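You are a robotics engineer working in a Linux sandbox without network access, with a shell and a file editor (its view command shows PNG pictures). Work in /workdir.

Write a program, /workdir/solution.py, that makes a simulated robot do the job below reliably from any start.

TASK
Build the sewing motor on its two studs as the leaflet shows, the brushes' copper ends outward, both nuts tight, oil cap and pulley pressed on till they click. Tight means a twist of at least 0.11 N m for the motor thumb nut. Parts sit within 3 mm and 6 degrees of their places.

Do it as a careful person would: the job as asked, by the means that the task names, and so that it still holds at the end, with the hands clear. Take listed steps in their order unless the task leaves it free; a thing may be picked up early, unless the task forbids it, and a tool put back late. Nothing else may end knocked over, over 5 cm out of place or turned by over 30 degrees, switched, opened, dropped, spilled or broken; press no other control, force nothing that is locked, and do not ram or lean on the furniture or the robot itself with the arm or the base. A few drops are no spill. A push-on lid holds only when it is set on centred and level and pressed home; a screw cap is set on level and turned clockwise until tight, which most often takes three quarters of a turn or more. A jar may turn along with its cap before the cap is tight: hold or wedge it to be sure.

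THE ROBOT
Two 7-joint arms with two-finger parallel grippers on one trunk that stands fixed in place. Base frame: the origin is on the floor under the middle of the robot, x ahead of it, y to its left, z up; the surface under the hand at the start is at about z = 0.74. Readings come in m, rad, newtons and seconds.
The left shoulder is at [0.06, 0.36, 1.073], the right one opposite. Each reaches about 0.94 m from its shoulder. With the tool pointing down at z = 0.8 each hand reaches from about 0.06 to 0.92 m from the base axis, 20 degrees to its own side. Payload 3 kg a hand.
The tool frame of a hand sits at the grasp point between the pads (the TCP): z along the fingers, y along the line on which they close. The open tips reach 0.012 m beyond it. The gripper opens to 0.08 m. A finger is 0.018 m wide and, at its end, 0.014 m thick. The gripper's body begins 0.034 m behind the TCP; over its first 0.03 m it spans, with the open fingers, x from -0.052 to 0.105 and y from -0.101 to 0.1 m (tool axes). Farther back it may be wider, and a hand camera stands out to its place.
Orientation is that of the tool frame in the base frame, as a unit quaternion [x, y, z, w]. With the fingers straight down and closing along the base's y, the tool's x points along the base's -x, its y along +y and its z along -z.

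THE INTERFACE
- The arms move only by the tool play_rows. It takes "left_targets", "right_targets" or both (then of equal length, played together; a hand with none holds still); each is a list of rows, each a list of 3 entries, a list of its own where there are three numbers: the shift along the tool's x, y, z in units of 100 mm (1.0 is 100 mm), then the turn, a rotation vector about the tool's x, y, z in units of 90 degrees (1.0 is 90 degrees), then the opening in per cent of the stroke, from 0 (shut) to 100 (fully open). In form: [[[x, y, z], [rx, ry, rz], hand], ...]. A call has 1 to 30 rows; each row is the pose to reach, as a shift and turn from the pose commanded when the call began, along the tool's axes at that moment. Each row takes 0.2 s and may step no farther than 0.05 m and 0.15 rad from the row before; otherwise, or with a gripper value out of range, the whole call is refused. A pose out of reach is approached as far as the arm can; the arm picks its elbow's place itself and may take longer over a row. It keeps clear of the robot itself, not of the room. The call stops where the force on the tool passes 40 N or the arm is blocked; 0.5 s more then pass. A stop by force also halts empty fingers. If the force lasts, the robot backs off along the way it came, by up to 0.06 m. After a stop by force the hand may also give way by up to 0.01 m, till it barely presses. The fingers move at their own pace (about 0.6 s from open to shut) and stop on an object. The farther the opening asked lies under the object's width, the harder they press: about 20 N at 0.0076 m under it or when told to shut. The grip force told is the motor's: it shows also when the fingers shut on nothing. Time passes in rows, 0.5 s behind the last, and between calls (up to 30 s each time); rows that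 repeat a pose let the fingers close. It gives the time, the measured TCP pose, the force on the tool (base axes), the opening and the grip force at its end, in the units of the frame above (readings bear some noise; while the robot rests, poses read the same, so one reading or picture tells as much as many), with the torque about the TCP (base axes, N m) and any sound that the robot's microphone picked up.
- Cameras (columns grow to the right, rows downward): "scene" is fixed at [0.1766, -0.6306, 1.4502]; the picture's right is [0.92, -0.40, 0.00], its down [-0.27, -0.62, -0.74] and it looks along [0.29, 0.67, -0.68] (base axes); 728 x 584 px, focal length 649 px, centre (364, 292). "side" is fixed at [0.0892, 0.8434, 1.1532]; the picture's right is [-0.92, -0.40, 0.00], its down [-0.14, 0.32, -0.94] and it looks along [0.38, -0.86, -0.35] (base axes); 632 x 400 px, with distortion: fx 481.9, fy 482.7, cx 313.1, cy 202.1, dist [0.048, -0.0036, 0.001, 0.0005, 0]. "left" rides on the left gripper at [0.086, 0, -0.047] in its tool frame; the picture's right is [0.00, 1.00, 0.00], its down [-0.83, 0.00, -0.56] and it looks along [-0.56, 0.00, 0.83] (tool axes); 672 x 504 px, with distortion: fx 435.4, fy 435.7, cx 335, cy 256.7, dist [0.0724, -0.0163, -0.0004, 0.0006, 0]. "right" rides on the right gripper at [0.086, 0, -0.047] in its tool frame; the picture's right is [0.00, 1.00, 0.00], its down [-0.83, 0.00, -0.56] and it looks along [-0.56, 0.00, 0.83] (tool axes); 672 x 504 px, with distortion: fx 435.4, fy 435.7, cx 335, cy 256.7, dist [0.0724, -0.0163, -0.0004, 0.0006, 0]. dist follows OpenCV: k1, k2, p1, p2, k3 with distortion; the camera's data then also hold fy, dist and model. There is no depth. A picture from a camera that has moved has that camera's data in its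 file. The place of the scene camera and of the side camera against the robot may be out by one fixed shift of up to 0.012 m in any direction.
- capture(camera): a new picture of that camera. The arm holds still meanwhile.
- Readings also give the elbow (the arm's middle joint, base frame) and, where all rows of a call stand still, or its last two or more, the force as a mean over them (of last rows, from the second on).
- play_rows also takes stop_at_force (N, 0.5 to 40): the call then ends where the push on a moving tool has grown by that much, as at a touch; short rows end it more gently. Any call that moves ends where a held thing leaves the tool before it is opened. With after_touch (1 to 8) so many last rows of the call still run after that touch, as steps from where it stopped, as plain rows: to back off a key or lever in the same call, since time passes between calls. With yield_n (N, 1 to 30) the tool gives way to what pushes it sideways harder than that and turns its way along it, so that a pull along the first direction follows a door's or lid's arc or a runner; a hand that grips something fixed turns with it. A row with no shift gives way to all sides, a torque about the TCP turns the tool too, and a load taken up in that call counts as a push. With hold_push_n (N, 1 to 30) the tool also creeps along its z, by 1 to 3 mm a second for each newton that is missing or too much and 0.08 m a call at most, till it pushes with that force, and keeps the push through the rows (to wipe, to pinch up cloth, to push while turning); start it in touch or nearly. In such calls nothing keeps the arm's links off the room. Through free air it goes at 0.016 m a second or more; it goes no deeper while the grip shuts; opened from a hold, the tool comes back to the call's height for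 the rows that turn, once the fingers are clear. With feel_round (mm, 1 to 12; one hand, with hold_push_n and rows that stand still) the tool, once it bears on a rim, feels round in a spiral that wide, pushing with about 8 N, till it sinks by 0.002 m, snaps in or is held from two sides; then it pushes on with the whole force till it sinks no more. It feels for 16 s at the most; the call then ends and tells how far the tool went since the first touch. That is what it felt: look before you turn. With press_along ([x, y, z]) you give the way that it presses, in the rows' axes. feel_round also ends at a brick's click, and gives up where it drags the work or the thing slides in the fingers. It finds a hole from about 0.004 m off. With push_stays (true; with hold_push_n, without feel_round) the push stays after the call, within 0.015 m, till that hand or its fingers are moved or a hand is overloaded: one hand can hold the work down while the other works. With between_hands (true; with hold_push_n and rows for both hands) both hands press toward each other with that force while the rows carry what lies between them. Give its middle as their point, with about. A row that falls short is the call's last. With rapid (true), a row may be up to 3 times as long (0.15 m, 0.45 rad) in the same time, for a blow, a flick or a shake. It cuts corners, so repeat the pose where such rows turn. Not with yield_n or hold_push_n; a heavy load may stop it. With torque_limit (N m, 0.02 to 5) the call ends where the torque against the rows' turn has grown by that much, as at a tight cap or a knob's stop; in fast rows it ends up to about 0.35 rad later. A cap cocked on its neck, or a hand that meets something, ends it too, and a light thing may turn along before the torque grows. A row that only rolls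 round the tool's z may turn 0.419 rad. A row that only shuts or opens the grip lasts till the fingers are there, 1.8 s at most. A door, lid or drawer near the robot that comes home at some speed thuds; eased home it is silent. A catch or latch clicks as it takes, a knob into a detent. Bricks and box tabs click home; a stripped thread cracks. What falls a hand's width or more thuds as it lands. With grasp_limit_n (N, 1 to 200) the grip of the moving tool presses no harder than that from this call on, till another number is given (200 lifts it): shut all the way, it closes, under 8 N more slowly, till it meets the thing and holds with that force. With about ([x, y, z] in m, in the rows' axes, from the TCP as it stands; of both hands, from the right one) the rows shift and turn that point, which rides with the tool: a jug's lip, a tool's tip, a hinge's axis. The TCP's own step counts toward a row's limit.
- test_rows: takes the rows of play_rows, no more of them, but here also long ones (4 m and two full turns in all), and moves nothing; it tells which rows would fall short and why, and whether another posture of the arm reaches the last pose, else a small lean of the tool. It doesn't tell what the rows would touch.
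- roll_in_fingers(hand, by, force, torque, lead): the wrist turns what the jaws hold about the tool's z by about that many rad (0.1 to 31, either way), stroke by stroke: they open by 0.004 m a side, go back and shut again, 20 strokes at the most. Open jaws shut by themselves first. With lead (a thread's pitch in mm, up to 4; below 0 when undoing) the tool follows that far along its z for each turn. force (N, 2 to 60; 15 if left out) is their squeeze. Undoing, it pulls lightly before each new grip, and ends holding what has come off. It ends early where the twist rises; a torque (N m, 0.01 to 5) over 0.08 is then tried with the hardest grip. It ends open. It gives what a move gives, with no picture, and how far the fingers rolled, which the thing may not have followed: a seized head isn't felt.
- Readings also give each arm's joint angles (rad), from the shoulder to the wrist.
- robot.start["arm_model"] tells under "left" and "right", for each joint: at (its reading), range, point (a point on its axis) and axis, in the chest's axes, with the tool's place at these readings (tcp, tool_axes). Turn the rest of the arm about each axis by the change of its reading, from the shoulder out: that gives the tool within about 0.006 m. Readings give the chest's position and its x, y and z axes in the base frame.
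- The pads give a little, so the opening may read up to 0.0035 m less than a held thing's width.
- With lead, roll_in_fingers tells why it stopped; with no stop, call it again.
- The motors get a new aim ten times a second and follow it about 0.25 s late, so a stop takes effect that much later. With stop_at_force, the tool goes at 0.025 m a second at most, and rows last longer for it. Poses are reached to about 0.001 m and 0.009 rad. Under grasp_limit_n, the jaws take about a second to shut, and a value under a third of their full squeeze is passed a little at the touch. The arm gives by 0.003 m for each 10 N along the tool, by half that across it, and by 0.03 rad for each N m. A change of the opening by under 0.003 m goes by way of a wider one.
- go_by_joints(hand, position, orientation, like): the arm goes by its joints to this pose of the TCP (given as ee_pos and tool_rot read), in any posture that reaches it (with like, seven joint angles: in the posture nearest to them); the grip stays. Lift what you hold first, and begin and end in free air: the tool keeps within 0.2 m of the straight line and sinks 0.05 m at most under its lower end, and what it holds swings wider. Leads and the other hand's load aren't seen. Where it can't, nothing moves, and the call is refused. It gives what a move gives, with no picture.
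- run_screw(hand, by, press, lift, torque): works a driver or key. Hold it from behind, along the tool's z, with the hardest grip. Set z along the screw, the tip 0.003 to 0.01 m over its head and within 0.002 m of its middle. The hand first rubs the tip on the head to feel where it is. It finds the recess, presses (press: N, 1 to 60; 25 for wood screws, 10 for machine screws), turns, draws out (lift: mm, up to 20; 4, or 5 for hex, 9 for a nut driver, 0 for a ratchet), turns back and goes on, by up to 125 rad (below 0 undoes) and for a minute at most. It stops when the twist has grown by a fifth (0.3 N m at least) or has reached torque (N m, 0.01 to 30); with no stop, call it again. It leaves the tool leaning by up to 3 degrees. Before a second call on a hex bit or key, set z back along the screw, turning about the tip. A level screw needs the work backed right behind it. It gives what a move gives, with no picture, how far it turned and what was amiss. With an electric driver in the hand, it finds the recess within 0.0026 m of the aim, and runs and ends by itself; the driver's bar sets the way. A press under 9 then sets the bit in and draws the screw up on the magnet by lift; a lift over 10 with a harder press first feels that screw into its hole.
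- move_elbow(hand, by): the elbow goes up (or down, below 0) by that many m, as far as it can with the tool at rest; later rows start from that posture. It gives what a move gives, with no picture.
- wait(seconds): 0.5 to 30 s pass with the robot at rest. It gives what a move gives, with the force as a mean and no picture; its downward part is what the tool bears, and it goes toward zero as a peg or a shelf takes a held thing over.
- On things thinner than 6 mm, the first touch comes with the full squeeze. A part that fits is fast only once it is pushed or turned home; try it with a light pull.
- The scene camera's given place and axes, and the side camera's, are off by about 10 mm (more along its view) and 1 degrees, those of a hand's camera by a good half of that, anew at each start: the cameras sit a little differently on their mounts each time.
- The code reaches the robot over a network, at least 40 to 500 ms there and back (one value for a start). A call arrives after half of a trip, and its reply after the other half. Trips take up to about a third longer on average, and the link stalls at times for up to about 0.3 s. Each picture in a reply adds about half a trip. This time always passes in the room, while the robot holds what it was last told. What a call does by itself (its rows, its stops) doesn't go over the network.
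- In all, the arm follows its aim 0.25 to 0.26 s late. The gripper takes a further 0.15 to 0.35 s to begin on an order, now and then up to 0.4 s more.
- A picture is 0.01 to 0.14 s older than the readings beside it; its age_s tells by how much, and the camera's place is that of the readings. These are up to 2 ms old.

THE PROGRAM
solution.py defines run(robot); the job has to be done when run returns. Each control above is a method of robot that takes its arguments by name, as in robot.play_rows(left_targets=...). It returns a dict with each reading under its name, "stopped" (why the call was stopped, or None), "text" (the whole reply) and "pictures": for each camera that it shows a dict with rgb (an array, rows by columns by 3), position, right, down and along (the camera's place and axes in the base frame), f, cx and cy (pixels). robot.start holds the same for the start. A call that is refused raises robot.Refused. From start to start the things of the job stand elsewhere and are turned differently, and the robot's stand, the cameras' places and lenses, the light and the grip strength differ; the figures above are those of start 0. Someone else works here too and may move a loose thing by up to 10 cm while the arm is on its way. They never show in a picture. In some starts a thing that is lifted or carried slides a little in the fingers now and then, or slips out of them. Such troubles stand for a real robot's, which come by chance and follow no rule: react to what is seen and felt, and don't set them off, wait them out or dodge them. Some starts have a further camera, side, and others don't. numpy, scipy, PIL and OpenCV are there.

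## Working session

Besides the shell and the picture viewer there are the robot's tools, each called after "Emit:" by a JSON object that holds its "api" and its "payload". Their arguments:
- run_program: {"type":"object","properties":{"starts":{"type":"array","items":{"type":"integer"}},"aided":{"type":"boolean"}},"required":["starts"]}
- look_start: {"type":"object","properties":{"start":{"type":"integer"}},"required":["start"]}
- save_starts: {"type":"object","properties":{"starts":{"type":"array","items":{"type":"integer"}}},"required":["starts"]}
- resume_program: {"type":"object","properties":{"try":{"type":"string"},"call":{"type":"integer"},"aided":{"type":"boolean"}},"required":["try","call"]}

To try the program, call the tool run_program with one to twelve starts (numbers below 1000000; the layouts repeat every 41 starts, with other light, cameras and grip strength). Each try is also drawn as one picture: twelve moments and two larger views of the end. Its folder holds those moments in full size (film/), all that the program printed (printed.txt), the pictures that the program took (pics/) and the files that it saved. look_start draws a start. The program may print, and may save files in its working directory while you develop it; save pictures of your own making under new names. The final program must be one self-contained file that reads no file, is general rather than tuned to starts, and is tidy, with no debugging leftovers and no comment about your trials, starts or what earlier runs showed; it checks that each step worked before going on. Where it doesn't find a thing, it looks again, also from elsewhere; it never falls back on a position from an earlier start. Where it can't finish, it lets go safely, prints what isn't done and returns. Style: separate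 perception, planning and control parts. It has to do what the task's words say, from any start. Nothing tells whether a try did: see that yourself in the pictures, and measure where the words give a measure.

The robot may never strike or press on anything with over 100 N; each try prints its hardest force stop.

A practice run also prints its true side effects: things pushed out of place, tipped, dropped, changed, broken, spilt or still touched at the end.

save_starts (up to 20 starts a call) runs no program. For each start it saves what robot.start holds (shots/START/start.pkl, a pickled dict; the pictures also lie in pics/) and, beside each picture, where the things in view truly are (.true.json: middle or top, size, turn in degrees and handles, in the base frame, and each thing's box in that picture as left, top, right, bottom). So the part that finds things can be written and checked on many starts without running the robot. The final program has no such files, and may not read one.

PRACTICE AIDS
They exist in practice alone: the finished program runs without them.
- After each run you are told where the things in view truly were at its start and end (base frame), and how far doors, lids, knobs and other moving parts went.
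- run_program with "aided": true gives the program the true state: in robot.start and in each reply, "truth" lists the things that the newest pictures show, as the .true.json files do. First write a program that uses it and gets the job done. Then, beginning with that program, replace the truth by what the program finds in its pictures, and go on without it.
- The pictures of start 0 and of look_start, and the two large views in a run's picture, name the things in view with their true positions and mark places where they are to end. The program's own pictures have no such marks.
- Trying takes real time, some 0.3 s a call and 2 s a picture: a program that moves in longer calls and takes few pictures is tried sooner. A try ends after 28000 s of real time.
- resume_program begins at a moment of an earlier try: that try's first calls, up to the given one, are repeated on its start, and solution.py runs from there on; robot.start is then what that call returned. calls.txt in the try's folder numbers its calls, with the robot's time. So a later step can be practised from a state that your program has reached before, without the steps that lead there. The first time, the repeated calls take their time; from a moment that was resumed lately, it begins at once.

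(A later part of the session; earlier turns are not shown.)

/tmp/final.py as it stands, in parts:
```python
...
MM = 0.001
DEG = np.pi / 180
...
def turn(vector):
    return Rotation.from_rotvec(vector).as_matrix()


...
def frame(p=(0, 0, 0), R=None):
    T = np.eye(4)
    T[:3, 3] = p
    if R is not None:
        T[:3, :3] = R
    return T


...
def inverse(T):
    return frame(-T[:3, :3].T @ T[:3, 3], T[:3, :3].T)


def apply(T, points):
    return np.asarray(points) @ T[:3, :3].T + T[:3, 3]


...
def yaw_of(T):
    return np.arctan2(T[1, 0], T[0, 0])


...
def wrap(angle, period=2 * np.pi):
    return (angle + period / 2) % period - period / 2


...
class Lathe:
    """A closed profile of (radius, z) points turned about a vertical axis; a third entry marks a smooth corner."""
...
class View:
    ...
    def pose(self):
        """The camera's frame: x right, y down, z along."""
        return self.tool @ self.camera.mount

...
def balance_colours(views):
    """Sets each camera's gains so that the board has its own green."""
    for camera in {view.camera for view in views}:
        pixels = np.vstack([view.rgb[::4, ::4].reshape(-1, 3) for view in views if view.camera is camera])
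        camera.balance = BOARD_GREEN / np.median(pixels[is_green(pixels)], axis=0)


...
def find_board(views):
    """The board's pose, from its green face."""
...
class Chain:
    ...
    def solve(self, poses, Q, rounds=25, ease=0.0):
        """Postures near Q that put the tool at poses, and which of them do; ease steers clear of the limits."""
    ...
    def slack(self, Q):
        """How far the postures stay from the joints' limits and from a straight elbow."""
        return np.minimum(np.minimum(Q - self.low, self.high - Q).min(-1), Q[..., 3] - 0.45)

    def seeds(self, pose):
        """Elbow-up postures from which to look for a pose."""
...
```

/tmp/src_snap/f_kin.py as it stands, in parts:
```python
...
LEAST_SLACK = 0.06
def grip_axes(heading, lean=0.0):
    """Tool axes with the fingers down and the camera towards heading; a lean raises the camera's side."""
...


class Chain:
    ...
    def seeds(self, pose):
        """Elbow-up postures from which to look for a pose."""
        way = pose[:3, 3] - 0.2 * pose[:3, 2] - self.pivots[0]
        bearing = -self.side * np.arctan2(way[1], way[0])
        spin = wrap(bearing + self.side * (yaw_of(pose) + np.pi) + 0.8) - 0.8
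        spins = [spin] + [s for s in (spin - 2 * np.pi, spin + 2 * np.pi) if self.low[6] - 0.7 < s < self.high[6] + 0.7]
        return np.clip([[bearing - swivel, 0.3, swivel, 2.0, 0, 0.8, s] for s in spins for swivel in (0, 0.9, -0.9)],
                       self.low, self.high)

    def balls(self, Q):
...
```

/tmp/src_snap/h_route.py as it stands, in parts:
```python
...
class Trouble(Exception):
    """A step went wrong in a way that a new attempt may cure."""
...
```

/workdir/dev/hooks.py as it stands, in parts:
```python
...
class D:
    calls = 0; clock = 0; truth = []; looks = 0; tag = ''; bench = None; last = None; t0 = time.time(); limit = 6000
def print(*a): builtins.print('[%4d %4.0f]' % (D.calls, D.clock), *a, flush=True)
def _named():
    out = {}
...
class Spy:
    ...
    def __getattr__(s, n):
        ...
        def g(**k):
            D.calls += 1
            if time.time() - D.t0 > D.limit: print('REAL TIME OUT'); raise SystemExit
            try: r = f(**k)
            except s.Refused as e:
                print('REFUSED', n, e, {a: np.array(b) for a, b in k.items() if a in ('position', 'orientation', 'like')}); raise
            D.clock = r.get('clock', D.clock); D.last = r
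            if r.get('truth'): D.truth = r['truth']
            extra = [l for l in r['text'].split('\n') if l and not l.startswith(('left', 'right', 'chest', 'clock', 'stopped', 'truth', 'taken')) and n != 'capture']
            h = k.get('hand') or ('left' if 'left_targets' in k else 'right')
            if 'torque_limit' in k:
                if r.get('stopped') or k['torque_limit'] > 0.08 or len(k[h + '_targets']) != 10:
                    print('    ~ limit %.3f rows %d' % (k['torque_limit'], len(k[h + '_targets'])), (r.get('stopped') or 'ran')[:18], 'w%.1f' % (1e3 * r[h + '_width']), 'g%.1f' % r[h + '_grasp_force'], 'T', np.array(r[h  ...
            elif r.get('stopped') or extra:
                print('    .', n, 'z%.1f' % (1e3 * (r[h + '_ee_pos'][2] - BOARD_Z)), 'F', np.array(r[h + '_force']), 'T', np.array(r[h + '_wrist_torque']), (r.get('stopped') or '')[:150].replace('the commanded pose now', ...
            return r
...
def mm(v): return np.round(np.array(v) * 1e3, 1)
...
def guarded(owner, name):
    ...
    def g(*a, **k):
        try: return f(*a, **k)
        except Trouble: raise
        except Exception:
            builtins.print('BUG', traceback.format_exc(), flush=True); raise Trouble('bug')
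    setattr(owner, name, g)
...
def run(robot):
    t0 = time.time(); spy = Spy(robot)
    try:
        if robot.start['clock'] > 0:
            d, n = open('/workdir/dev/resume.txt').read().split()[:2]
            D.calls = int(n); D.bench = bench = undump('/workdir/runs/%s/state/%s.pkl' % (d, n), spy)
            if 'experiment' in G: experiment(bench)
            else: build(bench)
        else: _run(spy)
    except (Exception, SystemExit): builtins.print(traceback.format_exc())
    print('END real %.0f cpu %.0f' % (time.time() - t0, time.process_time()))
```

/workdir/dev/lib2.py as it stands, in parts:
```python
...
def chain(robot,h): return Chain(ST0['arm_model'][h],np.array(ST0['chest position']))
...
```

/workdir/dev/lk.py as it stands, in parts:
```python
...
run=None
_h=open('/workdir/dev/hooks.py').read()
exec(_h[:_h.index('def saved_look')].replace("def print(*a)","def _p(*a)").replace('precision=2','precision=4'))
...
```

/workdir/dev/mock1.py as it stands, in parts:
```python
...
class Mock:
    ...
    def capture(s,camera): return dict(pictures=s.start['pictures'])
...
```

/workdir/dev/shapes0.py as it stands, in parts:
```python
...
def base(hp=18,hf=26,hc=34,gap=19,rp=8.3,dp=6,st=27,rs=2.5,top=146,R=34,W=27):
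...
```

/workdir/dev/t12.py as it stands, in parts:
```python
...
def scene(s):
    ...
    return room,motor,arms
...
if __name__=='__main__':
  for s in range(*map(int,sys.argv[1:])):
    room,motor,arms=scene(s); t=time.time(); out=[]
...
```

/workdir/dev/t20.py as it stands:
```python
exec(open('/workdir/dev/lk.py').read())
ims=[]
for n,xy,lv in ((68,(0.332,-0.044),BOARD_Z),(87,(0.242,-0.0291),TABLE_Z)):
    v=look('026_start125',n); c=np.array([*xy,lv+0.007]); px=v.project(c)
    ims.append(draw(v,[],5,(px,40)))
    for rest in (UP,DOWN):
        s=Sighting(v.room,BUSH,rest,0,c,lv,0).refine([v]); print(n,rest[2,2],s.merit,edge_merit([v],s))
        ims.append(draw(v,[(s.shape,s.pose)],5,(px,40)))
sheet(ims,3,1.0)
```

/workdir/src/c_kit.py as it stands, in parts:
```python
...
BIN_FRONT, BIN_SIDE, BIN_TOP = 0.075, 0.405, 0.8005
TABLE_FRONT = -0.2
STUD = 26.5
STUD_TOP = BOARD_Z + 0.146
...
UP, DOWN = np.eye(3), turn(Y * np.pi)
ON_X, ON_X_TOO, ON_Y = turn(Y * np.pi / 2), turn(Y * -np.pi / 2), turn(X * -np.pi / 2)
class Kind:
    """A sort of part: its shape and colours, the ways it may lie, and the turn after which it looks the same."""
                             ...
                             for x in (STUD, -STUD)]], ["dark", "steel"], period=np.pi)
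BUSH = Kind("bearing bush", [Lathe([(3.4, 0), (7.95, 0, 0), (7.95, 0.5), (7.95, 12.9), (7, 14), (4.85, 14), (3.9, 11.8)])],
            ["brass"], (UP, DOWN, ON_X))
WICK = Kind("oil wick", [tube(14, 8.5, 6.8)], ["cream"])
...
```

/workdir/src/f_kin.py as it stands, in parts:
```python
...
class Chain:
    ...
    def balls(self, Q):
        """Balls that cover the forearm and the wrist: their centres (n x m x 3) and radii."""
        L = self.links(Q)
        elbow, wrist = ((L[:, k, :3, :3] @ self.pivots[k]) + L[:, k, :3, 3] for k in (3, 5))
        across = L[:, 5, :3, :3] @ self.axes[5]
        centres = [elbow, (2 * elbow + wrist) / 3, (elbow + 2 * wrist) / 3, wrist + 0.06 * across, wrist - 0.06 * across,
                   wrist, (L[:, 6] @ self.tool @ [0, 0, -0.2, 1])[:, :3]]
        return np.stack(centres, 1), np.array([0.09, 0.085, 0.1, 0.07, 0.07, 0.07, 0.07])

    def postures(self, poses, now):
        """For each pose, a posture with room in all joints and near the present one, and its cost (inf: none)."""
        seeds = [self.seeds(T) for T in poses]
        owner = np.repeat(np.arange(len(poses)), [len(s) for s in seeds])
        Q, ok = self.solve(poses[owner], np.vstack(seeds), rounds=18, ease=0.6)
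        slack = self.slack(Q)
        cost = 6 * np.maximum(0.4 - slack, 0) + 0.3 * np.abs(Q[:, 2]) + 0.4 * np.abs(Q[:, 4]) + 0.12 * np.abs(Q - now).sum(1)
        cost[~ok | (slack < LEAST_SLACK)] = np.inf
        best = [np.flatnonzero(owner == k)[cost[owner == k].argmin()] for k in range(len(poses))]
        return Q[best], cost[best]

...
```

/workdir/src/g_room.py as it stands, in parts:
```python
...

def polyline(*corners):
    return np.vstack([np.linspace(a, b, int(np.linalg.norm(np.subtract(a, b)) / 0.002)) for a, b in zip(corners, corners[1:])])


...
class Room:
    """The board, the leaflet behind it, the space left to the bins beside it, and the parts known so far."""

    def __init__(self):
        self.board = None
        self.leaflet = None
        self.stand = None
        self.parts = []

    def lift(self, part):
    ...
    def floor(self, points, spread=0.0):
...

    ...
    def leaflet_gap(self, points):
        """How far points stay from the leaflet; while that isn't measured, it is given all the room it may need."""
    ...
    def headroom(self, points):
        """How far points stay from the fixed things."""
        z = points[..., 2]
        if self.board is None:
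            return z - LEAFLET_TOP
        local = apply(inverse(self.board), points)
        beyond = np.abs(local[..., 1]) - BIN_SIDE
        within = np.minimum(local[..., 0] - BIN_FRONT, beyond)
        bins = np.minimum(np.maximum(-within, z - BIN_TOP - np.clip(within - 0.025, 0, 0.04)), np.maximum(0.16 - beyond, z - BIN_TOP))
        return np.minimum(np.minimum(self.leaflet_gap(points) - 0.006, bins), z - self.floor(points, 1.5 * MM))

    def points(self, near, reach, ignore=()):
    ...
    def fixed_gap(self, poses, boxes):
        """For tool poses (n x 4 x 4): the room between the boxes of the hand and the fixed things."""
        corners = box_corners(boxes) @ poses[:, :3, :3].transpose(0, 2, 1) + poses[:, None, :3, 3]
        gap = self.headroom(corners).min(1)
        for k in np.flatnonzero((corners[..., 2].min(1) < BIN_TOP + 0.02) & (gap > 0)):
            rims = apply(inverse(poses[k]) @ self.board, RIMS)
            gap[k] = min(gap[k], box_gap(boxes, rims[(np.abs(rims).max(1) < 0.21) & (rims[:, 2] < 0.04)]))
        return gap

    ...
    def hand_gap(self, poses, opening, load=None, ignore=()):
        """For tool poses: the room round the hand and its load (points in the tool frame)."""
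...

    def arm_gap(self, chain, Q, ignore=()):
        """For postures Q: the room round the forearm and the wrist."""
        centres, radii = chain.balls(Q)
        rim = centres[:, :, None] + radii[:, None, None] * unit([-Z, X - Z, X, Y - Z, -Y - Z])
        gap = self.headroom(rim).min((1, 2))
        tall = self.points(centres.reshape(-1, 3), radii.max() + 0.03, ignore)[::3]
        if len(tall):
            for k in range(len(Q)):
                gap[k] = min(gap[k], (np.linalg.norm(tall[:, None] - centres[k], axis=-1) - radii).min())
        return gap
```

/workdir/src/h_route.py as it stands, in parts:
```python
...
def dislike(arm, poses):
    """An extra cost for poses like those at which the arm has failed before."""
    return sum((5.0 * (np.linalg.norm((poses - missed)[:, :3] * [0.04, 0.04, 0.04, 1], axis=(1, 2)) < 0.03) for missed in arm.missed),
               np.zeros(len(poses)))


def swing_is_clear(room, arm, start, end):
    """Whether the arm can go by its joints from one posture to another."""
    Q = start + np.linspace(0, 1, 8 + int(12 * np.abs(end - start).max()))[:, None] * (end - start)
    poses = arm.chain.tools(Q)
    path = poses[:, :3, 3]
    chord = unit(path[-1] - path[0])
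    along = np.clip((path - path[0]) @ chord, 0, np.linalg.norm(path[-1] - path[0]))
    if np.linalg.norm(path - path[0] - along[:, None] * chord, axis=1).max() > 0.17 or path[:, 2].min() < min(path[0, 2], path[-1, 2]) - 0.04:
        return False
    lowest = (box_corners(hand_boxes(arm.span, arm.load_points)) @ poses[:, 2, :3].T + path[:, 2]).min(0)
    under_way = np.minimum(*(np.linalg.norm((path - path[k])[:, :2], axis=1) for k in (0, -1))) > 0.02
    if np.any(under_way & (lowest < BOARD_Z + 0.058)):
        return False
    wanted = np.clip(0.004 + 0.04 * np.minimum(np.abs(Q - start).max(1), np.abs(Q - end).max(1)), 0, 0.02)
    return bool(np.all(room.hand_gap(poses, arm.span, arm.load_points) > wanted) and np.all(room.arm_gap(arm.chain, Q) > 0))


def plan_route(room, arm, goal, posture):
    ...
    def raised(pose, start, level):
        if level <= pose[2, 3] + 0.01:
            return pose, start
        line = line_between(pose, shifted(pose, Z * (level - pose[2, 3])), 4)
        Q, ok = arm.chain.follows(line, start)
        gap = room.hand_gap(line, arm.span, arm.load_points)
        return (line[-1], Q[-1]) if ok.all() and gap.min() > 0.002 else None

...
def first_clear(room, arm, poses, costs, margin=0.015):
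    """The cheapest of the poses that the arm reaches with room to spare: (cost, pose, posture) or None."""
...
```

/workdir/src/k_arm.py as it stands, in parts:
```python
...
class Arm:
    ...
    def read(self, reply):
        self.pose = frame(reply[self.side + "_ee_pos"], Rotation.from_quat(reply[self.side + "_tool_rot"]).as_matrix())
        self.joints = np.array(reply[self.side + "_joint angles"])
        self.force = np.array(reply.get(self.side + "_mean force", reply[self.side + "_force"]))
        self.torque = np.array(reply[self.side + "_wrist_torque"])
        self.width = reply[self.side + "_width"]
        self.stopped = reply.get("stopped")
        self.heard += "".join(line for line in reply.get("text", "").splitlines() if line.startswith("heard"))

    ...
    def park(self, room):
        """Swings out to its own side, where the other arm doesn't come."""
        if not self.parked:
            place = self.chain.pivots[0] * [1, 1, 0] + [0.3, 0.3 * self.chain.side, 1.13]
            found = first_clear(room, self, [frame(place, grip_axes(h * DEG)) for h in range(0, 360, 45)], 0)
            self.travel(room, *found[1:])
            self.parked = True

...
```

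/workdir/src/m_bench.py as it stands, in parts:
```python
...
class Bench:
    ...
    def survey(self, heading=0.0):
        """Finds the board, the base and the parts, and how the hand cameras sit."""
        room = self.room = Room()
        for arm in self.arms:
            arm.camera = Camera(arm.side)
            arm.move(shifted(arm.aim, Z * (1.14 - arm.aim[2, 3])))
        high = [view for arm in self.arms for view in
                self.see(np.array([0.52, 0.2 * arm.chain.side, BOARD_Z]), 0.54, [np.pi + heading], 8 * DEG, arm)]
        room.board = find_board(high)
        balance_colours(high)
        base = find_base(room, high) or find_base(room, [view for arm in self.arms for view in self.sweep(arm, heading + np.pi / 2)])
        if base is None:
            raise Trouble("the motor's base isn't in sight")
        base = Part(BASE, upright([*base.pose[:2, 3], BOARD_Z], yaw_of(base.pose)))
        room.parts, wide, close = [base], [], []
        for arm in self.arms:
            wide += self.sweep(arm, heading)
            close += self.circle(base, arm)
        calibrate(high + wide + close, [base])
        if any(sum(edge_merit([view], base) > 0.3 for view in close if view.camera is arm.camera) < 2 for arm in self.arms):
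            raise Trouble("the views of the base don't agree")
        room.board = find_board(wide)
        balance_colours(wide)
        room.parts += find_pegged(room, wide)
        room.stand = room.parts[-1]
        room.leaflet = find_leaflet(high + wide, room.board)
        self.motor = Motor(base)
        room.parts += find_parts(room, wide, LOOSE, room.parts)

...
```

View /tmp/m.png

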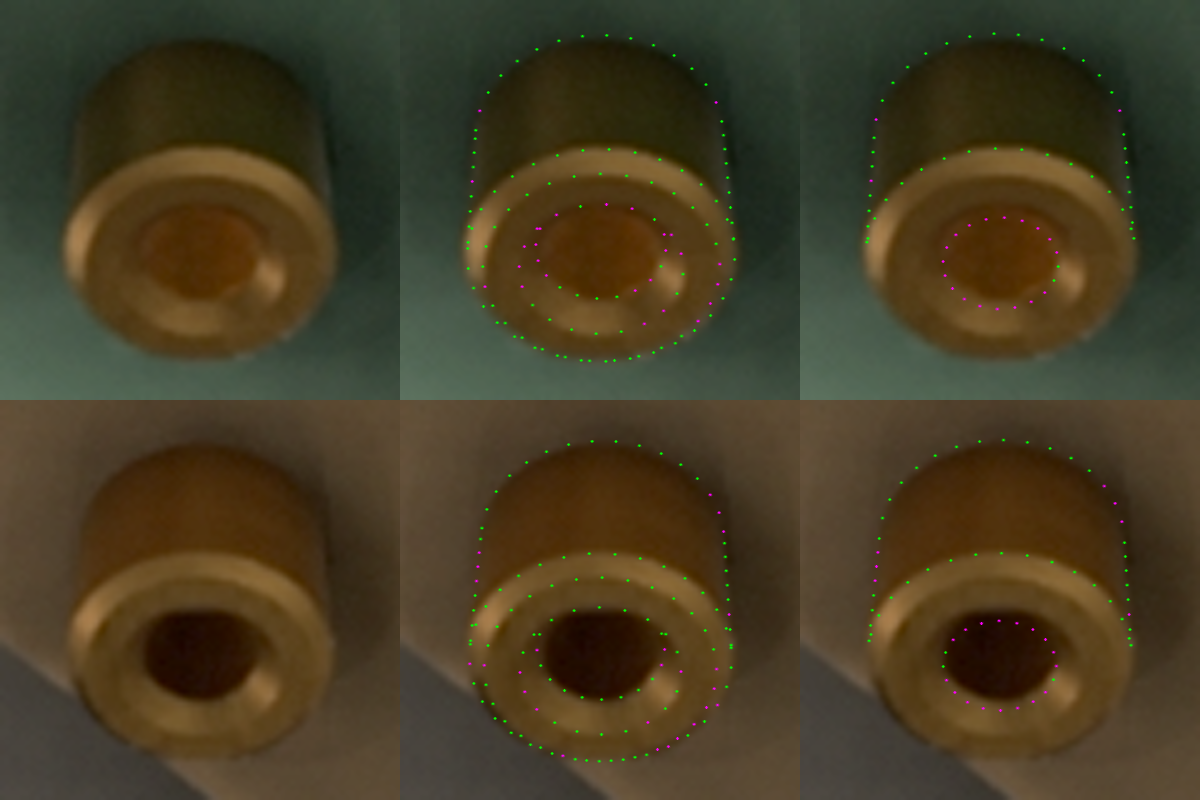

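```bash
cd /workdir && python - <<'E'
import re
def sub(f,a,b,n=1):
    s=open(f).read(); assert s.count(a)>=1,(f,a); open(f,'w').write(s.replace(a,b) if n==0 else s.replace(a,b,n))
sub('src/c_kit.py','''BUSH = Kind("bearing bush", [Lathe([(3.4, 0), (7.95, 0, 0), (7.95, 0.5), (7.95, 12.9), (7, 14), (4.85, 14), (3.9, 11.8)])],
            ["brass"], (UP, DOWN, ON_X))''','''BUSH = Kind("bearing bush", [Lathe([(3.9, 2.2), (4.85, 0), (7, 0), (7.95, 1.1), (7.95, 12.9), (7, 14), (4.85, 14), (3.9, 11.8)])],
            ["brass"], (UP, ON_X))''')
sub('src/c_kit.py','TABLE_FRONT = -0.2\n','TABLE_FRONT, TABLE_HALF = -0.2, 0.8\nSHOULDERS = np.array([[0.06, 0.36], [0.06, -0.36]])\n')
sub('src/g_room.py','''        return np.minimum(np.minimum(self.leaflet_gap(points) - 0.006, bins), z - self.floor(points, 1.5 * MM))
''','''        walls = TABLE_HALF - np.abs(local[..., 1])
        return np.min([self.leaflet_gap(points) - 0.006, bins, walls, z - self.floor(points, 1.5 * MM)], axis=0)
''')
sub('src/g_room.py','''        gap = self.headroom(corners).min(1)
''','''        gap = np.minimum(self.headroom(corners), np.linalg.norm(corners[:, :, None, :2] - SHOULDERS, axis=-1).min(2) - COLUMN).min(1)
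''')
sub('src/g_room.py','''        """For postures Q: the room round the forearm and the wrist."""''','''        """For postures Q: the room round the forearm and the wrist, which also keep off the other arm where it is parked."""''')
sub('src/g_room.py','''        gap = self.headroom(rim).min((1, 2))
''','''        other = np.array([SHOULDERS[0], SHOULDERS[0] + PARKS[-1]]) * [1, -chain.side]
        apart = np.linalg.norm(centres[:, -3:, None, :2] - other, axis=-1).min((1, 2)) - ARMS_APART
        gap = np.minimum(self.headroom(rim).min((1, 2)), apart)
''')
sub('src/g_room.py','''def polyline(*corners):''','''COLUMN, ARMS_APART = 0.105, 0.27
PARKS = np.array([[0.3, 0.3], [0.29, 0.235], [0.27, 0.17]])


def polyline(*corners):''')
sub('src/g_room.py','''the space left to the bins beside it, and the parts''','''the space left to the bins and the walls, and the parts''')
sub('src/f_kin.py','''                   wrist, (L[:, 6] @ self.tool @ [0, 0, -0.2, 1])[:, :3]]
        return np.stack(centres, 1), np.array([0.09, 0.085, 0.1, 0.07, 0.07, 0.07, 0.07])''','''                   wrist, *[(L[:, 6] @ self.tool @ [0, 0, -back, 1])[:, :3] for back in (0.2, 0.08)]]
        return np.stack(centres, 1), np.array([0.09, 0.085, 0.1, 0.07, 0.07, 0.07, 0.07, 0])''')
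sub('src/f_kin.py','''        cost[~ok | (slack < LEAST_SLACK)] = np.inf
''','''        cost += 8 * np.maximum(-self.side * poses[owner, 1, 3] - 0.17, 0)
        cost[~ok | (slack < LEAST_SLACK)] = np.inf
''')
sub('src/f_kin.py','''        """For each pose, a posture with room in all joints and near the present one, and its cost (inf: none)."""''','''        """For each pose, a posture with room in all joints and near the present one, and its cost (inf: none).

        Reaching far over to the other arm's side costs extra.
        """''')
sub('src/h_route.py','''    """An extra cost for poses like those at which the arm has failed before."""
    return sum((5.0 * (np.linalg.norm((poses - missed)[:, :3] * [0.04, 0.04, 0.04, 1], axis=(1, 2)) < 0.03) for missed in arm.missed),
               np.zeros(len(poses)))''','''    """An extra cost for the poses at which the arm has failed before, and a smaller one for others at those places."""
    cost = np.zeros(len(poses))
    for missed in arm.missed:
        apart = np.linalg.norm((poses - missed)[:, :3], axis=1)
        cost += (apart[:, 3] < 0.03) * (1.2 + 4 * (apart[:, :3].max(1) < 0.5))
    return cost''')
sub('src/h_route.py','''    return bool(np.all(room.hand_gap(poses, arm.span, arm.load_points) > wanted) and np.all(room.arm_gap(arm.chain, Q) > 0))''',
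'''    if np.any(room.hand_gap(poses, arm.span, arm.load_points) < wanted):
        return False
    gap = room.arm_gap(arm.chain, Q)
    return gap.min() > min(0, gap[0] - 0.002)''')
sub('src/h_route.py','''        gap = room.hand_gap(line, arm.span, arm.load_points)
        return (line[-1], Q[-1]) if ok.all() and gap.min() > 0.002 else None''','''        gap = room.hand_gap(np.array([pose, *line]), arm.span, arm.load_points)
        return (line[-1], Q[-1]) if ok.all() and gap.min() > min(0.002, gap[0] - 0.002) else None''')
sub('src/k_arm.py','''            place = self.chain.pivots[0] * [1, 1, 0] + [0.3, 0.3 * self.chain.side, 1.13]
            found = first_clear(room, self, [frame(place, grip_axes(h * DEG)) for h in range(0, 360, 45)], 0)
''','''            places = [[*(SHOULDERS[0] + park) * [1, self.chain.side], 1.13] for park in PARKS]
            poses = [frame(place, grip_axes(heading * DEG)) for place in places for heading in range(0, 360, 45)]
            found = first_clear(room, self, poses, np.arange(len(poses)) // 8)
            if not found:
                raise Trouble("no place to park the %s arm" % self.side)
''')
sub('src/k_arm.py','''        self.torque = np.array(reply[self.side + "_wrist_torque"])
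''','')
sub('src/m_bench.py','''        room.board = find_board(wide)
        balance_colours(wide)
''','''        del close
        room.board = find_board(wide)
        balance_colours(wide)
''')
# hooks
sub('dev/hooks.py',"def print(*a): builtins.print('[%4d %4.0f]' % (D.calls, D.clock), *a, flush=True)",
"""def print(*a):
    with open('log.txt', 'a') as f: builtins.print('[%4d %4.0f]' % (D.calls, D.clock), *a, file=f)""")
sub('dev/hooks.py',"D.clock = r.get('clock', D.clock); D.last = r\n","D.clock = r.get('clock', D.clock)\n            if 'left_width' in r: D.last = r\n")
sub('dev/hooks.py',"'truth', 'taken'))","'truth', 'taken', 'head pan'))")
sub('dev/hooks.py',"builtins.print('BUG', traceback.format_exc(), flush=True)","print('BUG', traceback.format_exc())")
sub('dev/hooks.py',"""    except (Exception, SystemExit): builtins.print(traceback.format_exc())
    print('END real %.0f cpu %.0f' % (time.time() - t0, time.process_time()))""","""    except (Exception, SystemExit): print(traceback.format_exc())
    print('END real %.0f cpu %.0f' % (time.time() - t0, time.process_time()))
    try: final_looks(spy)
    except (Exception, SystemExit): print(traceback.format_exc())
    builtins.print(open('log.txt').read().split('] END')[0].split('\\n')[-2][:150])
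def final_looks(spy):
    D.limit += 600
    if not spy.start.get('truth'): return
    seen = {}
    for c in spy.start['pictures']:
        for t in spy.capture(camera=c).get('truth', []): seen[t['name'], tuple(t['centre'])] = t
    b = D.bench.motor.base.pose
    for t in sorted(seen.values(), key=lambda t: t['centre'][2]): print('  true', t['name'], mm(apply(inverse(b), t['centre'])), 'tilt', t['tilt'], 'yaw %.0f' % wrap(t['yaw'] - yaw_of(b) / DEG, 360))""")
E
grep -n "torque" src/*.py | grep -v torque_limit; python dev/t20.py; sed -i 's/range(\*map(int,sys.argv\[1:\]))/range(*map(int,sys.argv[1:]))/' dev/t12.py; bash dev/r12.sh 2>&1 | cut -c1-330
```

```text
68 1.0 0.624688633059882 0.624688633059882
68 -1.0 0.5826598114469393 0.6198508632414249
87 1.0 0.60191207494659 0.60191207494659
87 -1.0 0.5745739292195259 0.611248860871836
41 10s [stack l t0 l30>30 d0 c2] [armature l t90 l-29>61 d0 c5]
42 11s [brush l t0 l0>0 d0 c1] [armature l t90 l-12>78 d0 c4] [nut r t180 l39>-30 d111 c8] [nut l t90 l-29>47 d14 c7]
43 21s [brush l t0 l-0>0 d0 c0] [armature r t90 l-20>70 d0 c4] [cap r t0 l30>30 d0 c5] [sleeve r t0 l30>30 d0 c4]
44 27s [brush r t0 l15>15 d0 c1] SHAFT[armature l t90 l-12>78 d0 c10] **oil cap: no way to take the oil cap [sleeve r t0 l30>30 d0 c4] SKEW[nut r t0 l0>-0 d0 c4]
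45 19s [bush l t0 l30>30 d0 c4] [wick l t0 l15>15 d0 c5] [brush l t0 l15>15 d0 c2] [armature l t90 l-20>70 d0 c5] [bush l t90 l47>-29 d14 c7] [nut r t180 l39>-30 d111 c7] [nut l t90 l47>-29 d14 c7] [pulley r t180 l47>-29 d104 c5] [pulley l t90 l-29>47 d14 c6]
46 20s [wick l t0 l15>15 d0 c4] [plate l t16 l30>44 d0 c5] (first brush c2.3 o5) [stack r t16 l0>-15 d0 c1] [armature l t90 l0>-0 d90 c0] [armature l t90 l-29>61 d0 c4] [cap r t0 l30>30 d0 c4] [nut r t180 l47>-29 d104 c7] [nut l t90 l-29>47 d14 c7]
47 13s [armature l t90 l-29>61 d0 c3] [bush r t0 l15>15 d0 c3] [cap l t34 l-0>34 d0 c4] [nut r t180 l39>-30 d111 c8] [nut l t90 l-29>47 d14 c7]
48 8s SHAFT[armature r t90 l47>-43 d0 c9] [nut r t0 l-20>-20 d0 c2] [nut r t180 l47>-29 d104 c7] [nut l t90 l-29>47 d14 c7]
49 6s SKEW[brush l t0 l20>20 d0 c4] [armature l t90 l-12>78 d0 c4]
50 9s [brush r t0 l-0>-0 d0 c3] [armature l t90 l-29>61 d0 c5] [nut l t0 l-12>-12 d0 c2]
51 10s [bush l t0 l30>30 d0 c3] [plate l t0 l0>-0 d0 c0] [armature r t90 l-29>61 d0 c4]
52 8s [plate r t0 l-0>0 d0 c0] [brush l t0 l-0>0 d0 c1] (second brush c2.4 o5) [stack l t0 l15>15 d0 c1] [armature l t90 l-29>61 d0 c4] [shield r t13 l0>9 d0 c1]
53 16s [brush l t0 l30>30 d0 c4] [brush l t0 l30>30 d0 c2] [armature l t90 l-20>70 d0 c5] [cap r t0 l30>30 d0 c6] [sleeve r t0 l30>30 d0 c4] [sleeve r t0 l30>30 d0 c4]
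54 4s SHAFT[armature l t90 l47>-43 d0 c12]
55 13s (first brush c3.9 o14) [brush l t180 l47>-22 d111 c8] [brush r t90 l-29>40 d21 c9] [armature r t90 l-20>70 d0 c4] [sleeve r t0 l30>30 d0 c4] [nut r t0 l30>30 d0 c4]
56 9s [brush l t0 l15>15 d0 c2] [brush r t0 l-12>-12 d0 c2] SKEW[armature l t90 l-14>-14 d90 c3] [armature l t90 l-20>70 d0 c5]
57 9s [armature l t90 l-29>61 d0 c5] [sleeve r t0 l30>30 d0 c4]
58 5s [brush l t0 l0>0 d0 c1] [armature r t90 l-29>61 d0 c4] [pulley l t90 l-29>47 d14 c5]
59 12s [brush l t0 l30>30 d0 c4] MISSING second brush [armature r t90 l-29>61 d0 c4] [sleeve r t0 l30>30 d0 c4] [sleeve r t0 l30>30 d0 c4] MISSING pulley
60 12s [brush l t0 l-0>0 d0 c1] [brush r t90 l-0>-0 d90 c4] [brush r t90 l39>-30 d21 c9] (field stack c1.8 o5) [armature l t90 l-20>70 d0 c5] [sleeve l t0 l15>15 d0 c3] [nut l t0 l-20>-20 d0 c3] [pulley r t90 l47>-29 d14 c8]
61 25s [plate l t0 l30>30 d0 c4] [brush l t0 l30>30 d0 c2] MISSING second brush [armature l t90 l-29>61 d0 c4] [cap r t0 l30>30 d0 c4] [sleeve l t0 l-12>-12 d0 c3] [pulley l t0 l-20>-20 d0 c4]
62 20s [wick l t0 l15>15 d0 c4] [plate l t0 l30>30 d0 c3] [brush l t0 l-29>-29 d0 c3] [armature r t90 l-0>-0 d90 c0] [armature l t90 l-12>78 d0 c6] [bush l t90 l15>15 d90 c2] [bush r t90 l47>-29 d14 c7]
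63 10s [brush r t180 l47>-22 d111 c9] [brush l t90 l47>-29 d14 c8] [stack l t0 l-0>0 d0 c0] SHAFT[armature r t90 l-12>78 d0 c10]
64 8s [plate l t0 l0>0 d0 c0] [armature l t90 l-12>78 d0 c5]
65 13s [armature r t90 l-29>61 d0 c3] [nut r t0 l30>30 d0 c4] [pulley l t0 l-12>-12 d0 c3]
66 7s [plate l t0 l0>0 d0 c0] [armature l t90 l-20>70 d0 c4]
67 6s [armature l t90 l-29>61 d0 c4]
68 6s [brush l t0 l0>0 d0 c0] [armature l t90 l-29>61 d0 c6]
69 4s MISSING second brush [armature l t90 l-29>61 d0 c4]
70 13s [bush l t0 l30>30 d0 c2] [wick l t0 l15>15 d0 c5] [brush l t0 l-0>-0 d0 c1] [armature l t90 l-20>70 d0 c6]
71 5s [armature l t90 l-20>70 d0 c4]
72 7s [plate l t0 l0>-0 d0 c0] [armature l t90 l-12>78 d0 c4] [cap r t27 l-0>26 d0 c3]
73 13s [brush l t0 l15>15 d0 c2] [brush l t0 l15>15 d0 c1] SHAFT[armature l t90 l47>-43 d0 c13] [shield r t0 l-0>0 d0 c0] [nut r t180 l0>-0 d180 c2] [nut r t180 l47>-29 d104 c7] [nut l t90 l-29>47 d14 c7]
74 9s [brush l t0 l-12>-12 d0 c2] [armature l t90 l-20>70 d0 c4] SKEW[nut r t0 l0>-0 d0 c5]
75 6s [brush l t0 l-12>-12 d0 c1] [armature l t90 l-29>61 d0 c4] [shield r t13 l0>13 d0 c0]
76 8s [plate r t0 l-0>0 d0 c0] [brush r t0 l-0>-0 d0 c0] [armature l t90 l-29>61 d0 c3] [shield r t0 l30>30 d0 c2]
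77 16s [bush l t0 l30>30 d0 c4] [wick l t0 l15>15 d0 c4] [plate l t0 l30>30 d0 c2] [brush l t0 l0>-0 d0 c2] SKEW[brush l t0 l-14>-14 d0 c2] [armature l t90 l-12>78 d0 c6] [pulley l t0 l-12>-12 d0 c3]
78 16s [wick l t0 l-12>-12 d0 c5] **first brush: no way to take the carbon brush [armature l t90 l-29>61 d0 c5] [bush l t0 l39>39 d0 c5] [pulley l t0 l15>15 d0 c3]
79 4s [brush l t0 l-0>-0 d0 c4] [armature l t90 l-12>78 d0 c4]
80 13s [plate r t20 l-0>-18 d0 c1] [brush r t0 l0>-0 d0 c2] [armature l t90 l39>39 d90 c3] [armature l t90 l-12>78 d0 c6] [cap r t0 l30>30 d0 c4] [nut l t0 l-20>-20 d0 c3]
```

```bash
cd /workdir && cat > dev/t21.py <<'E'
exec(open('/workdir/dev/t12.py').read().split("if __name__")[0])
room,motor,arms=scene(45); a=arms[0]; c=a.chain
print(np.round(c.low,2),np.round(c.high,2))
for ln in (0,20):
 for z in (0.77,0.82,0.86):
  for r in (0.30,0.28,0.27,0.26,0.25,0.23,0.21):
    way=turn(Z*-15*DEG)@X
    P=frame(c.pivots[0]*[1,1,0]+way*r+Z*z,turn(np.cross(Z,way)*ln*DEG)@grip_axes(np.pi))
    S=c.seeds(P); Q,ok=c.solve(np.array([P]*len(S)),S,18,0.6)
    print(ln,z,r,ok.astype(int),np.round(c.slack(Q),2),np.round(Q[np.argmax(c.slack(Q)+ok)],2))
E
python dev/t21.py
```

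```text
[-2.86 -1.73 -2.86  0.1  -2.86 -0.58 -3.65] [2.86 1.73 2.86 3.04 2.86 3.12 2.08]
0 0.77 0.3 [1 1 1] [0.06 0.09 0.09] [ 0.34  0.22  0.08  2.95  0.58 -0.03 -0.16]
0 0.77 0.28 [1 1 1] [0.01 0.02 0.02] [ 0.31  0.2  -0.15  3.02 -0.38 -0.08  0.54]
0 0.77 0.27 [0 1 1] [0.   0.04 0.04] [ 0.35  0.22 -0.32  2.99 -0.85 -0.09  0.89]
0 0.77 0.26 [0 1 1] [0.   0.12 0.12] [ 0.14  0.24 -0.21  2.92 -1.41 -0.05  1.35]
0 0.77 0.25 [0 0 0] [0. 0. 0.] [ 0.26  0.17  0.    3.04  0.   -0.14  0.26]
0 0.77 0.23 [0 0 0] [0. 0. 0.] [ 0.26  0.13  0.    3.04  0.   -0.17  0.26]
0 0.77 0.21 [0 0 0] [0. 0. 0.] [ 0.26  0.07  0.    3.04  0.   -0.18  0.26]
0 0.82 0.3 [1 1 1] [0.01 0.03 0.03] [-0.69 -0.08  1.08  3.01  0.39  0.18 -0.  ]
0 0.82 0.28 [0 0 0] [0. 0. 0.] [ 0.26 -0.09  0.    3.04 -0.    0.15  0.26]
0 0.82 0.27 [0 0 0] [0. 0. 0.] [ 0.26 -0.12  0.    3.04  0.    0.15  0.26]
0 0.82 0.26 [0 0 0] [0. 0. 0.] [ 0.26 -0.16  0.    3.04  0.    0.15  0.26]
0 0.82 0.25 [0 0 0] [0. 0. 0.] [ 0.26 -0.21  0.    3.04  0.    0.16  0.26]
0 0.82 0.23 [0 0 0] [0. 0. 0.] [ 0.26 -0.35  0.    3.04  0.    0.22  0.26]
0 0.82 0.21 [0 0 0] [0. 0. 0.] [ 0.26 -0.85  0.    3.04  0.    0.55  0.26]
0 0.86 0.3 [0 1 1] [0.   0.05 0.05] [-0.56 -0.39  1.06  2.99  0.8   0.48 -0.27]
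0 0.86 0.28 [0 1 0] [0. 0. 0.] [-0.5  -0.47  1.05  3.04  0.9   0.52 -0.32]
0 0.86 0.27 [0 0 0] [0. 0. 0.] [ 0.26 -0.36  0.    3.04  0.    0.37  0.26]
0 0.86 0.26 [0 0 0] [0. 0. 0.] [ 0.26 -0.42  0.    3.04  0.    0.39  0.26]
0 0.86 0.25 [0 0 0] [0. 0. 0.] [ 0.26 -0.49  0.    3.04  0.    0.42  0.26]
0 0.86 0.23 [0 0 0] [0. 0. 0.] [ 0.26 -0.72  0.    3.04  0.    0.55  0.26]
0 0.86 0.21 [0 0 0] [0. 0. 0.] [ 0.26 -1.53  0.    3.04  0.    1.14  0.26]
20 0.77 0.3 [1 1 1] [0.27 0.29 0.29] [ 1.14  0.33 -0.74  2.75  0.51  0.56 -0.1 ]
20 0.77 0.28 [1 1 1] [0.21 0.23 0.23] [ 1.19  0.31 -0.77  2.81  0.53  0.53 -0.11]
20 0.77 0.27 [1 1 1] [0.18 0.2  0.2 ] [ 1.19  0.29 -0.77  2.84  0.52  0.51 -0.1 ]
20 0.77 0.26 [1 1 1] [0.15 0.17 0.17] [-0.65  0.26  0.76  2.87 -0.5   0.49  0.61]
20 0.77 0.25 [1 1 1] [0.12 0.13 0.13] [ 1.14  0.23 -0.73  2.9   0.46  0.46 -0.06]
20 0.77 0.23 [1 1 1] [0.06 0.08 0.08] [ 1.25  0.22 -0.81  2.95  0.53  0.44 -0.1 ]
20 0.77 0.21 [1 1 1] [0.   0.03 0.03] [-0.8   0.2   0.85  3.01 -0.56  0.41  0.63]
20 0.82 0.3 [1 1 1] [0.24 0.24 0.24] [ 1.16  0.06 -0.88  2.8   0.08  0.66  0.2 ]
20 0.82 0.28 [1 1 1] [0.18 0.18 0.18] [ 0.26 -0.01  0.    2.86 -0.    0.64  0.26]
20 0.82 0.27 [1 1 1] [0.14 0.15 0.15] [-0.69 -0.05  0.97  2.89  0.08  0.63  0.2 ]
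20 0.82 0.26 [1 1 1] [0.11 0.12 0.12] [-0.69 -0.09  1.    2.92  0.15  0.62  0.16]
20 0.82 0.25 [1 1 1] [0.08 0.09 0.09] [-0.7  -0.13  1.04  2.95  0.23  0.62  0.1 ]
20 0.82 0.23 [1 1 1] [0.02 0.04 0.04] [-0.69 -0.22  1.09  3.    0.39  0.64 -0.01]
20 0.82 0.21 [0 0 0] [0. 0. 0.] [ 0.26 -0.17  0.    3.04  0.    0.59  0.26]
20 0.86 0.3 [1 1 1] [0.23 0.24 0.24] [-0.64 -0.17  0.94  2.8   0.2   0.81  0.11]
20 0.86 0.28 [1 1 1] [0.17 0.18 0.18] [-0.67 -0.28  1.02  2.86  0.33  0.82  0.01]
20 0.86 0.27 [1 1 1] [0.14 0.16 0.16] [-0.67 -0.33  1.04  2.88  0.4   0.84 -0.04]
20 0.86 0.26 [1 1 1] [0.11 0.13 0.13] [-0.66 -0.38  1.06  2.91  0.46  0.85 -0.08]
20 0.86 0.25 [1 1 1] [0.08 0.1  0.1 ] [-0.65 -0.43  1.07  2.93  0.52  0.87 -0.12]
20 0.86 0.23 [1 1 1] [0.02 0.05 0.05] [-0.61 -0.52  1.08  2.99  0.61  0.91 -0.18]
20 0.86 0.21 [0 0 0] [0. 0. 0.] [ 0.26 -0.38  0.    3.04  0.    0.79  0.26]
```

```bash
cd /workdir && python - <<'E'
def sub(f,a,b,n=1):
    s=open(f).read(); assert s.count(a)>=1,(f,a); open(f,'w').write(s.replace(a,b) if n==0 else s.replace(a,b,n))
sub('src/f_kin.py','''        """Elbow-up postures from which to look for a pose."""
        way = pose[:3, 3] - 0.2 * pose[:3, 2] - self.pivots[0]
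        bearing = -self.side * np.arctan2(way[1], way[0])
        spin = wrap(bearing + self.side * (yaw_of(pose) + np.pi) + 0.8) - 0.8
        spins = [spin] + [s for s in (spin - 2 * np.pi, spin + 2 * np.pi) if self.low[6] - 0.7 < s < self.high[6] + 0.7]
        return np.clip([[bearing - swivel, 0.3, swivel, 2.0, 0, 0.8, s] for s in spins for swivel in (0, 0.9, -0.9)],
                       self.low, self.high)
''','''        """Elbow-up postures from which to look for a pose; close to the shoulder, also some with the wrist turned aside."""
        way = pose[:3, 3] - 0.2 * pose[:3, 2] - self.pivots[0]
        bearing = -self.side * np.arctan2(way[1], way[0])
        shapes = [[bearing - swivel, 0.3, swivel, 2.0, 0, 0.8] for swivel in (0, 0.9, -0.9)]
        if np.linalg.norm(way) < 0.35:
            shapes += [[bearing + 0.17 * aside, 0.1, 0, 2.8, aside, -0.1] for aside in (1.9, -1.9)]
        seeds = []
        for shape in shapes:
            spin = wrap(shape[0] + shape[2] - shape[4] + self.side * (yaw_of(pose) + np.pi) + 0.8) - 0.8
            seeds += [[*shape, s] for s in spin + np.array([0, -2, 2]) * np.pi if self.low[6] - 0.7 < s < self.high[6] + 0.7]
        return np.clip(seeds, self.low, self.high)
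''')
E
cat > dev/t21.py <<'E'
exec(open('/workdir/dev/t12.py').read().split("if __name__")[0])
room,motor,arms=scene(45)
for a in arms:
 c=a.chain
 for z in (0.77,0.82,0.86,0.93):
  for r in (0.30,0.27,0.24,0.21,0.18)[::1+(a is arms[1])*2]:
    way=turn(Z*-15*DEG*c.side)@X
    P=frame(c.pivots[0]*[1,1,0]+way*r+Z*z,grip_axes(np.pi))
    S=c.seeds(P); Q,ok=c.solve(np.array([P]*len(S)),S,18,0.6)
    print(z,r,ok.astype(int),np.round(c.slack(Q),2),np.round(Q[np.argmax(c.slack(Q)+ok)],2))
E
python dev/t21.py
```

```text
0.77 0.3 [1 1 1 1 1] [0.06 0.09 0.09 0.16 0.17] [-0.19  0.25  0.18  2.87 -1.11  0.05  1.09]
0.77 0.27 [0 1 1 1 1] [0.   0.04 0.04 0.13 0.13] [-0.11  0.24  0.04  2.9  -1.37  0.01  1.3 ]
0.77 0.24 [0 0 0 1 1] [0.   0.   0.   0.14 0.13] [ 0.43  0.24  0.18  2.89  1.75 -0.05 -1.14]
0.77 0.21 [0 0 0 1 1] [0.   0.   0.   0.17 0.09] [ 0.45  0.25  0.14  2.87  2.2  -0.04 -1.61]
0.77 0.18 [0 1 1 1 1] [0.   0.12 0.05 0.12 0.03] [ 0.65  0.23 -0.03  2.92  2.37  0.01 -1.76]
0.82 0.3 [1 1 1 1 1] [0.01 0.03 0.03 0.02 0.02] [-0.69 -0.08  1.08  3.01  0.39  0.18 -0.  ]
0.82 0.27 [0 0 0 0 0] [0. 0. 0. 0. 0.] [ 0.26 -0.12  0.    3.04  0.    0.15  0.26]
0.82 0.24 [0 0 0 0 0] [0. 0. 0. 0. 0.] [ 0.26 -0.27  0.    3.04  0.    0.18  0.26]
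0.82 0.21 [0 0 0 0 0] [0. 0. 0. 0. 0.] [ 0.26 -0.85  0.    3.04  0.    0.55  0.26]
0.82 0.18 [0 0 0 0 0] [0. 0. 0. 0. 0.] [ 0.26 -1.73  0.    3.04  0.    1.45  0.26]
0.86 0.3 [0 1 1 1 1] [0.   0.05 0.05 0.   0.  ] [-0.56 -0.39  1.06  2.99  0.8   0.48 -0.27]
0.86 0.27 [0 0 0 0 0] [0. 0. 0. 0. 0.] [ 0.26 -0.36  0.    3.04  0.    0.37  0.26]
0.86 0.24 [0 0 0 0 0] [0. 0. 0. 0. 0.] [ 0.26 -0.59  0.    3.04  0.    0.47  0.26]
0.86 0.21 [0 0 0 0 0] [0. 0. 0. 0. 0.] [ 0.26 -1.53  0.    3.04  0.    1.14  0.26]
0.86 0.18 [0 0 0 0 0] [0. 0. 0. 0. 0.] [ 0.26 -1.73  0.    3.04  0.    1.46  0.26]
0.93 0.3 [1 1 1 1 1] [0.03 0.08 0.08 0.03 0.03] [-0.49 -0.77  0.93  2.96  0.8   0.89 -0.3 ]
0.93 0.27 [0 1 1 0 0] [0. 0. 0. 0. 0.] [-0.42 -0.92  0.91  3.04  0.86  0.98 -0.32]
0.93 0.24 [0 0 0 0 0] [0. 0. 0. 0. 0.] [ 0.26 -0.9   0.    3.04  0.    0.85  0.26]
0.93 0.21 [0 0 0 0 0] [0. 0. 0. 0. 0.] [ 0.26 -1.26  0.    3.04  0.    1.09  0.26]
0.93 0.18 [0 0 0 0 0] [0. 0. 0. 0. 0.] [ 0.26 -1.73  0.    3.04  0.    1.49  0.26]
0.77 0.3 [1 1 1 1 1] [0.06 0.09 0.09 0.17 0.17] [-0.19  0.25  0.18  2.87 -1.11  0.05  1.09]
0.77 0.21 [0 0 0 1 1] [0.   0.   0.   0.17 0.09] [ 0.45  0.25  0.14  2.87  2.2  -0.04 -1.61]
0.82 0.3 [1 1 1 1 1] [0.01 0.03 0.03 0.02 0.02] [-0.69 -0.08  1.08  3.01  0.39  0.18 -0.  ]
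0.82 0.21 [0 0 0 0 0] [0. 0. 0. 0. 0.] [ 0.26 -0.85  0.    3.04  0.    0.54  0.26]
0.86 0.3 [0 1 1 1 1] [0.   0.05 0.05 0.   0.  ] [-0.56 -0.39  1.06  2.99  0.8   0.48 -0.27]
0.86 0.21 [0 0 0 0 0] [0. 0. 0. 0. 0.] [ 0.26 -1.53  0.    3.04  0.    1.14  0.26]
0.93 0.3 [1 1 1 1 1] [0.03 0.08 0.08 0.03 0.03] [-0.49 -0.77  0.93  2.96  0.8   0.89 -0.3 ]
0.93 0.21 [0 0 0 0 0] [0. 0. 0. 0. 0.] [ 0.26 -1.26  0.    3.04  0.    1.09  0.26]
```

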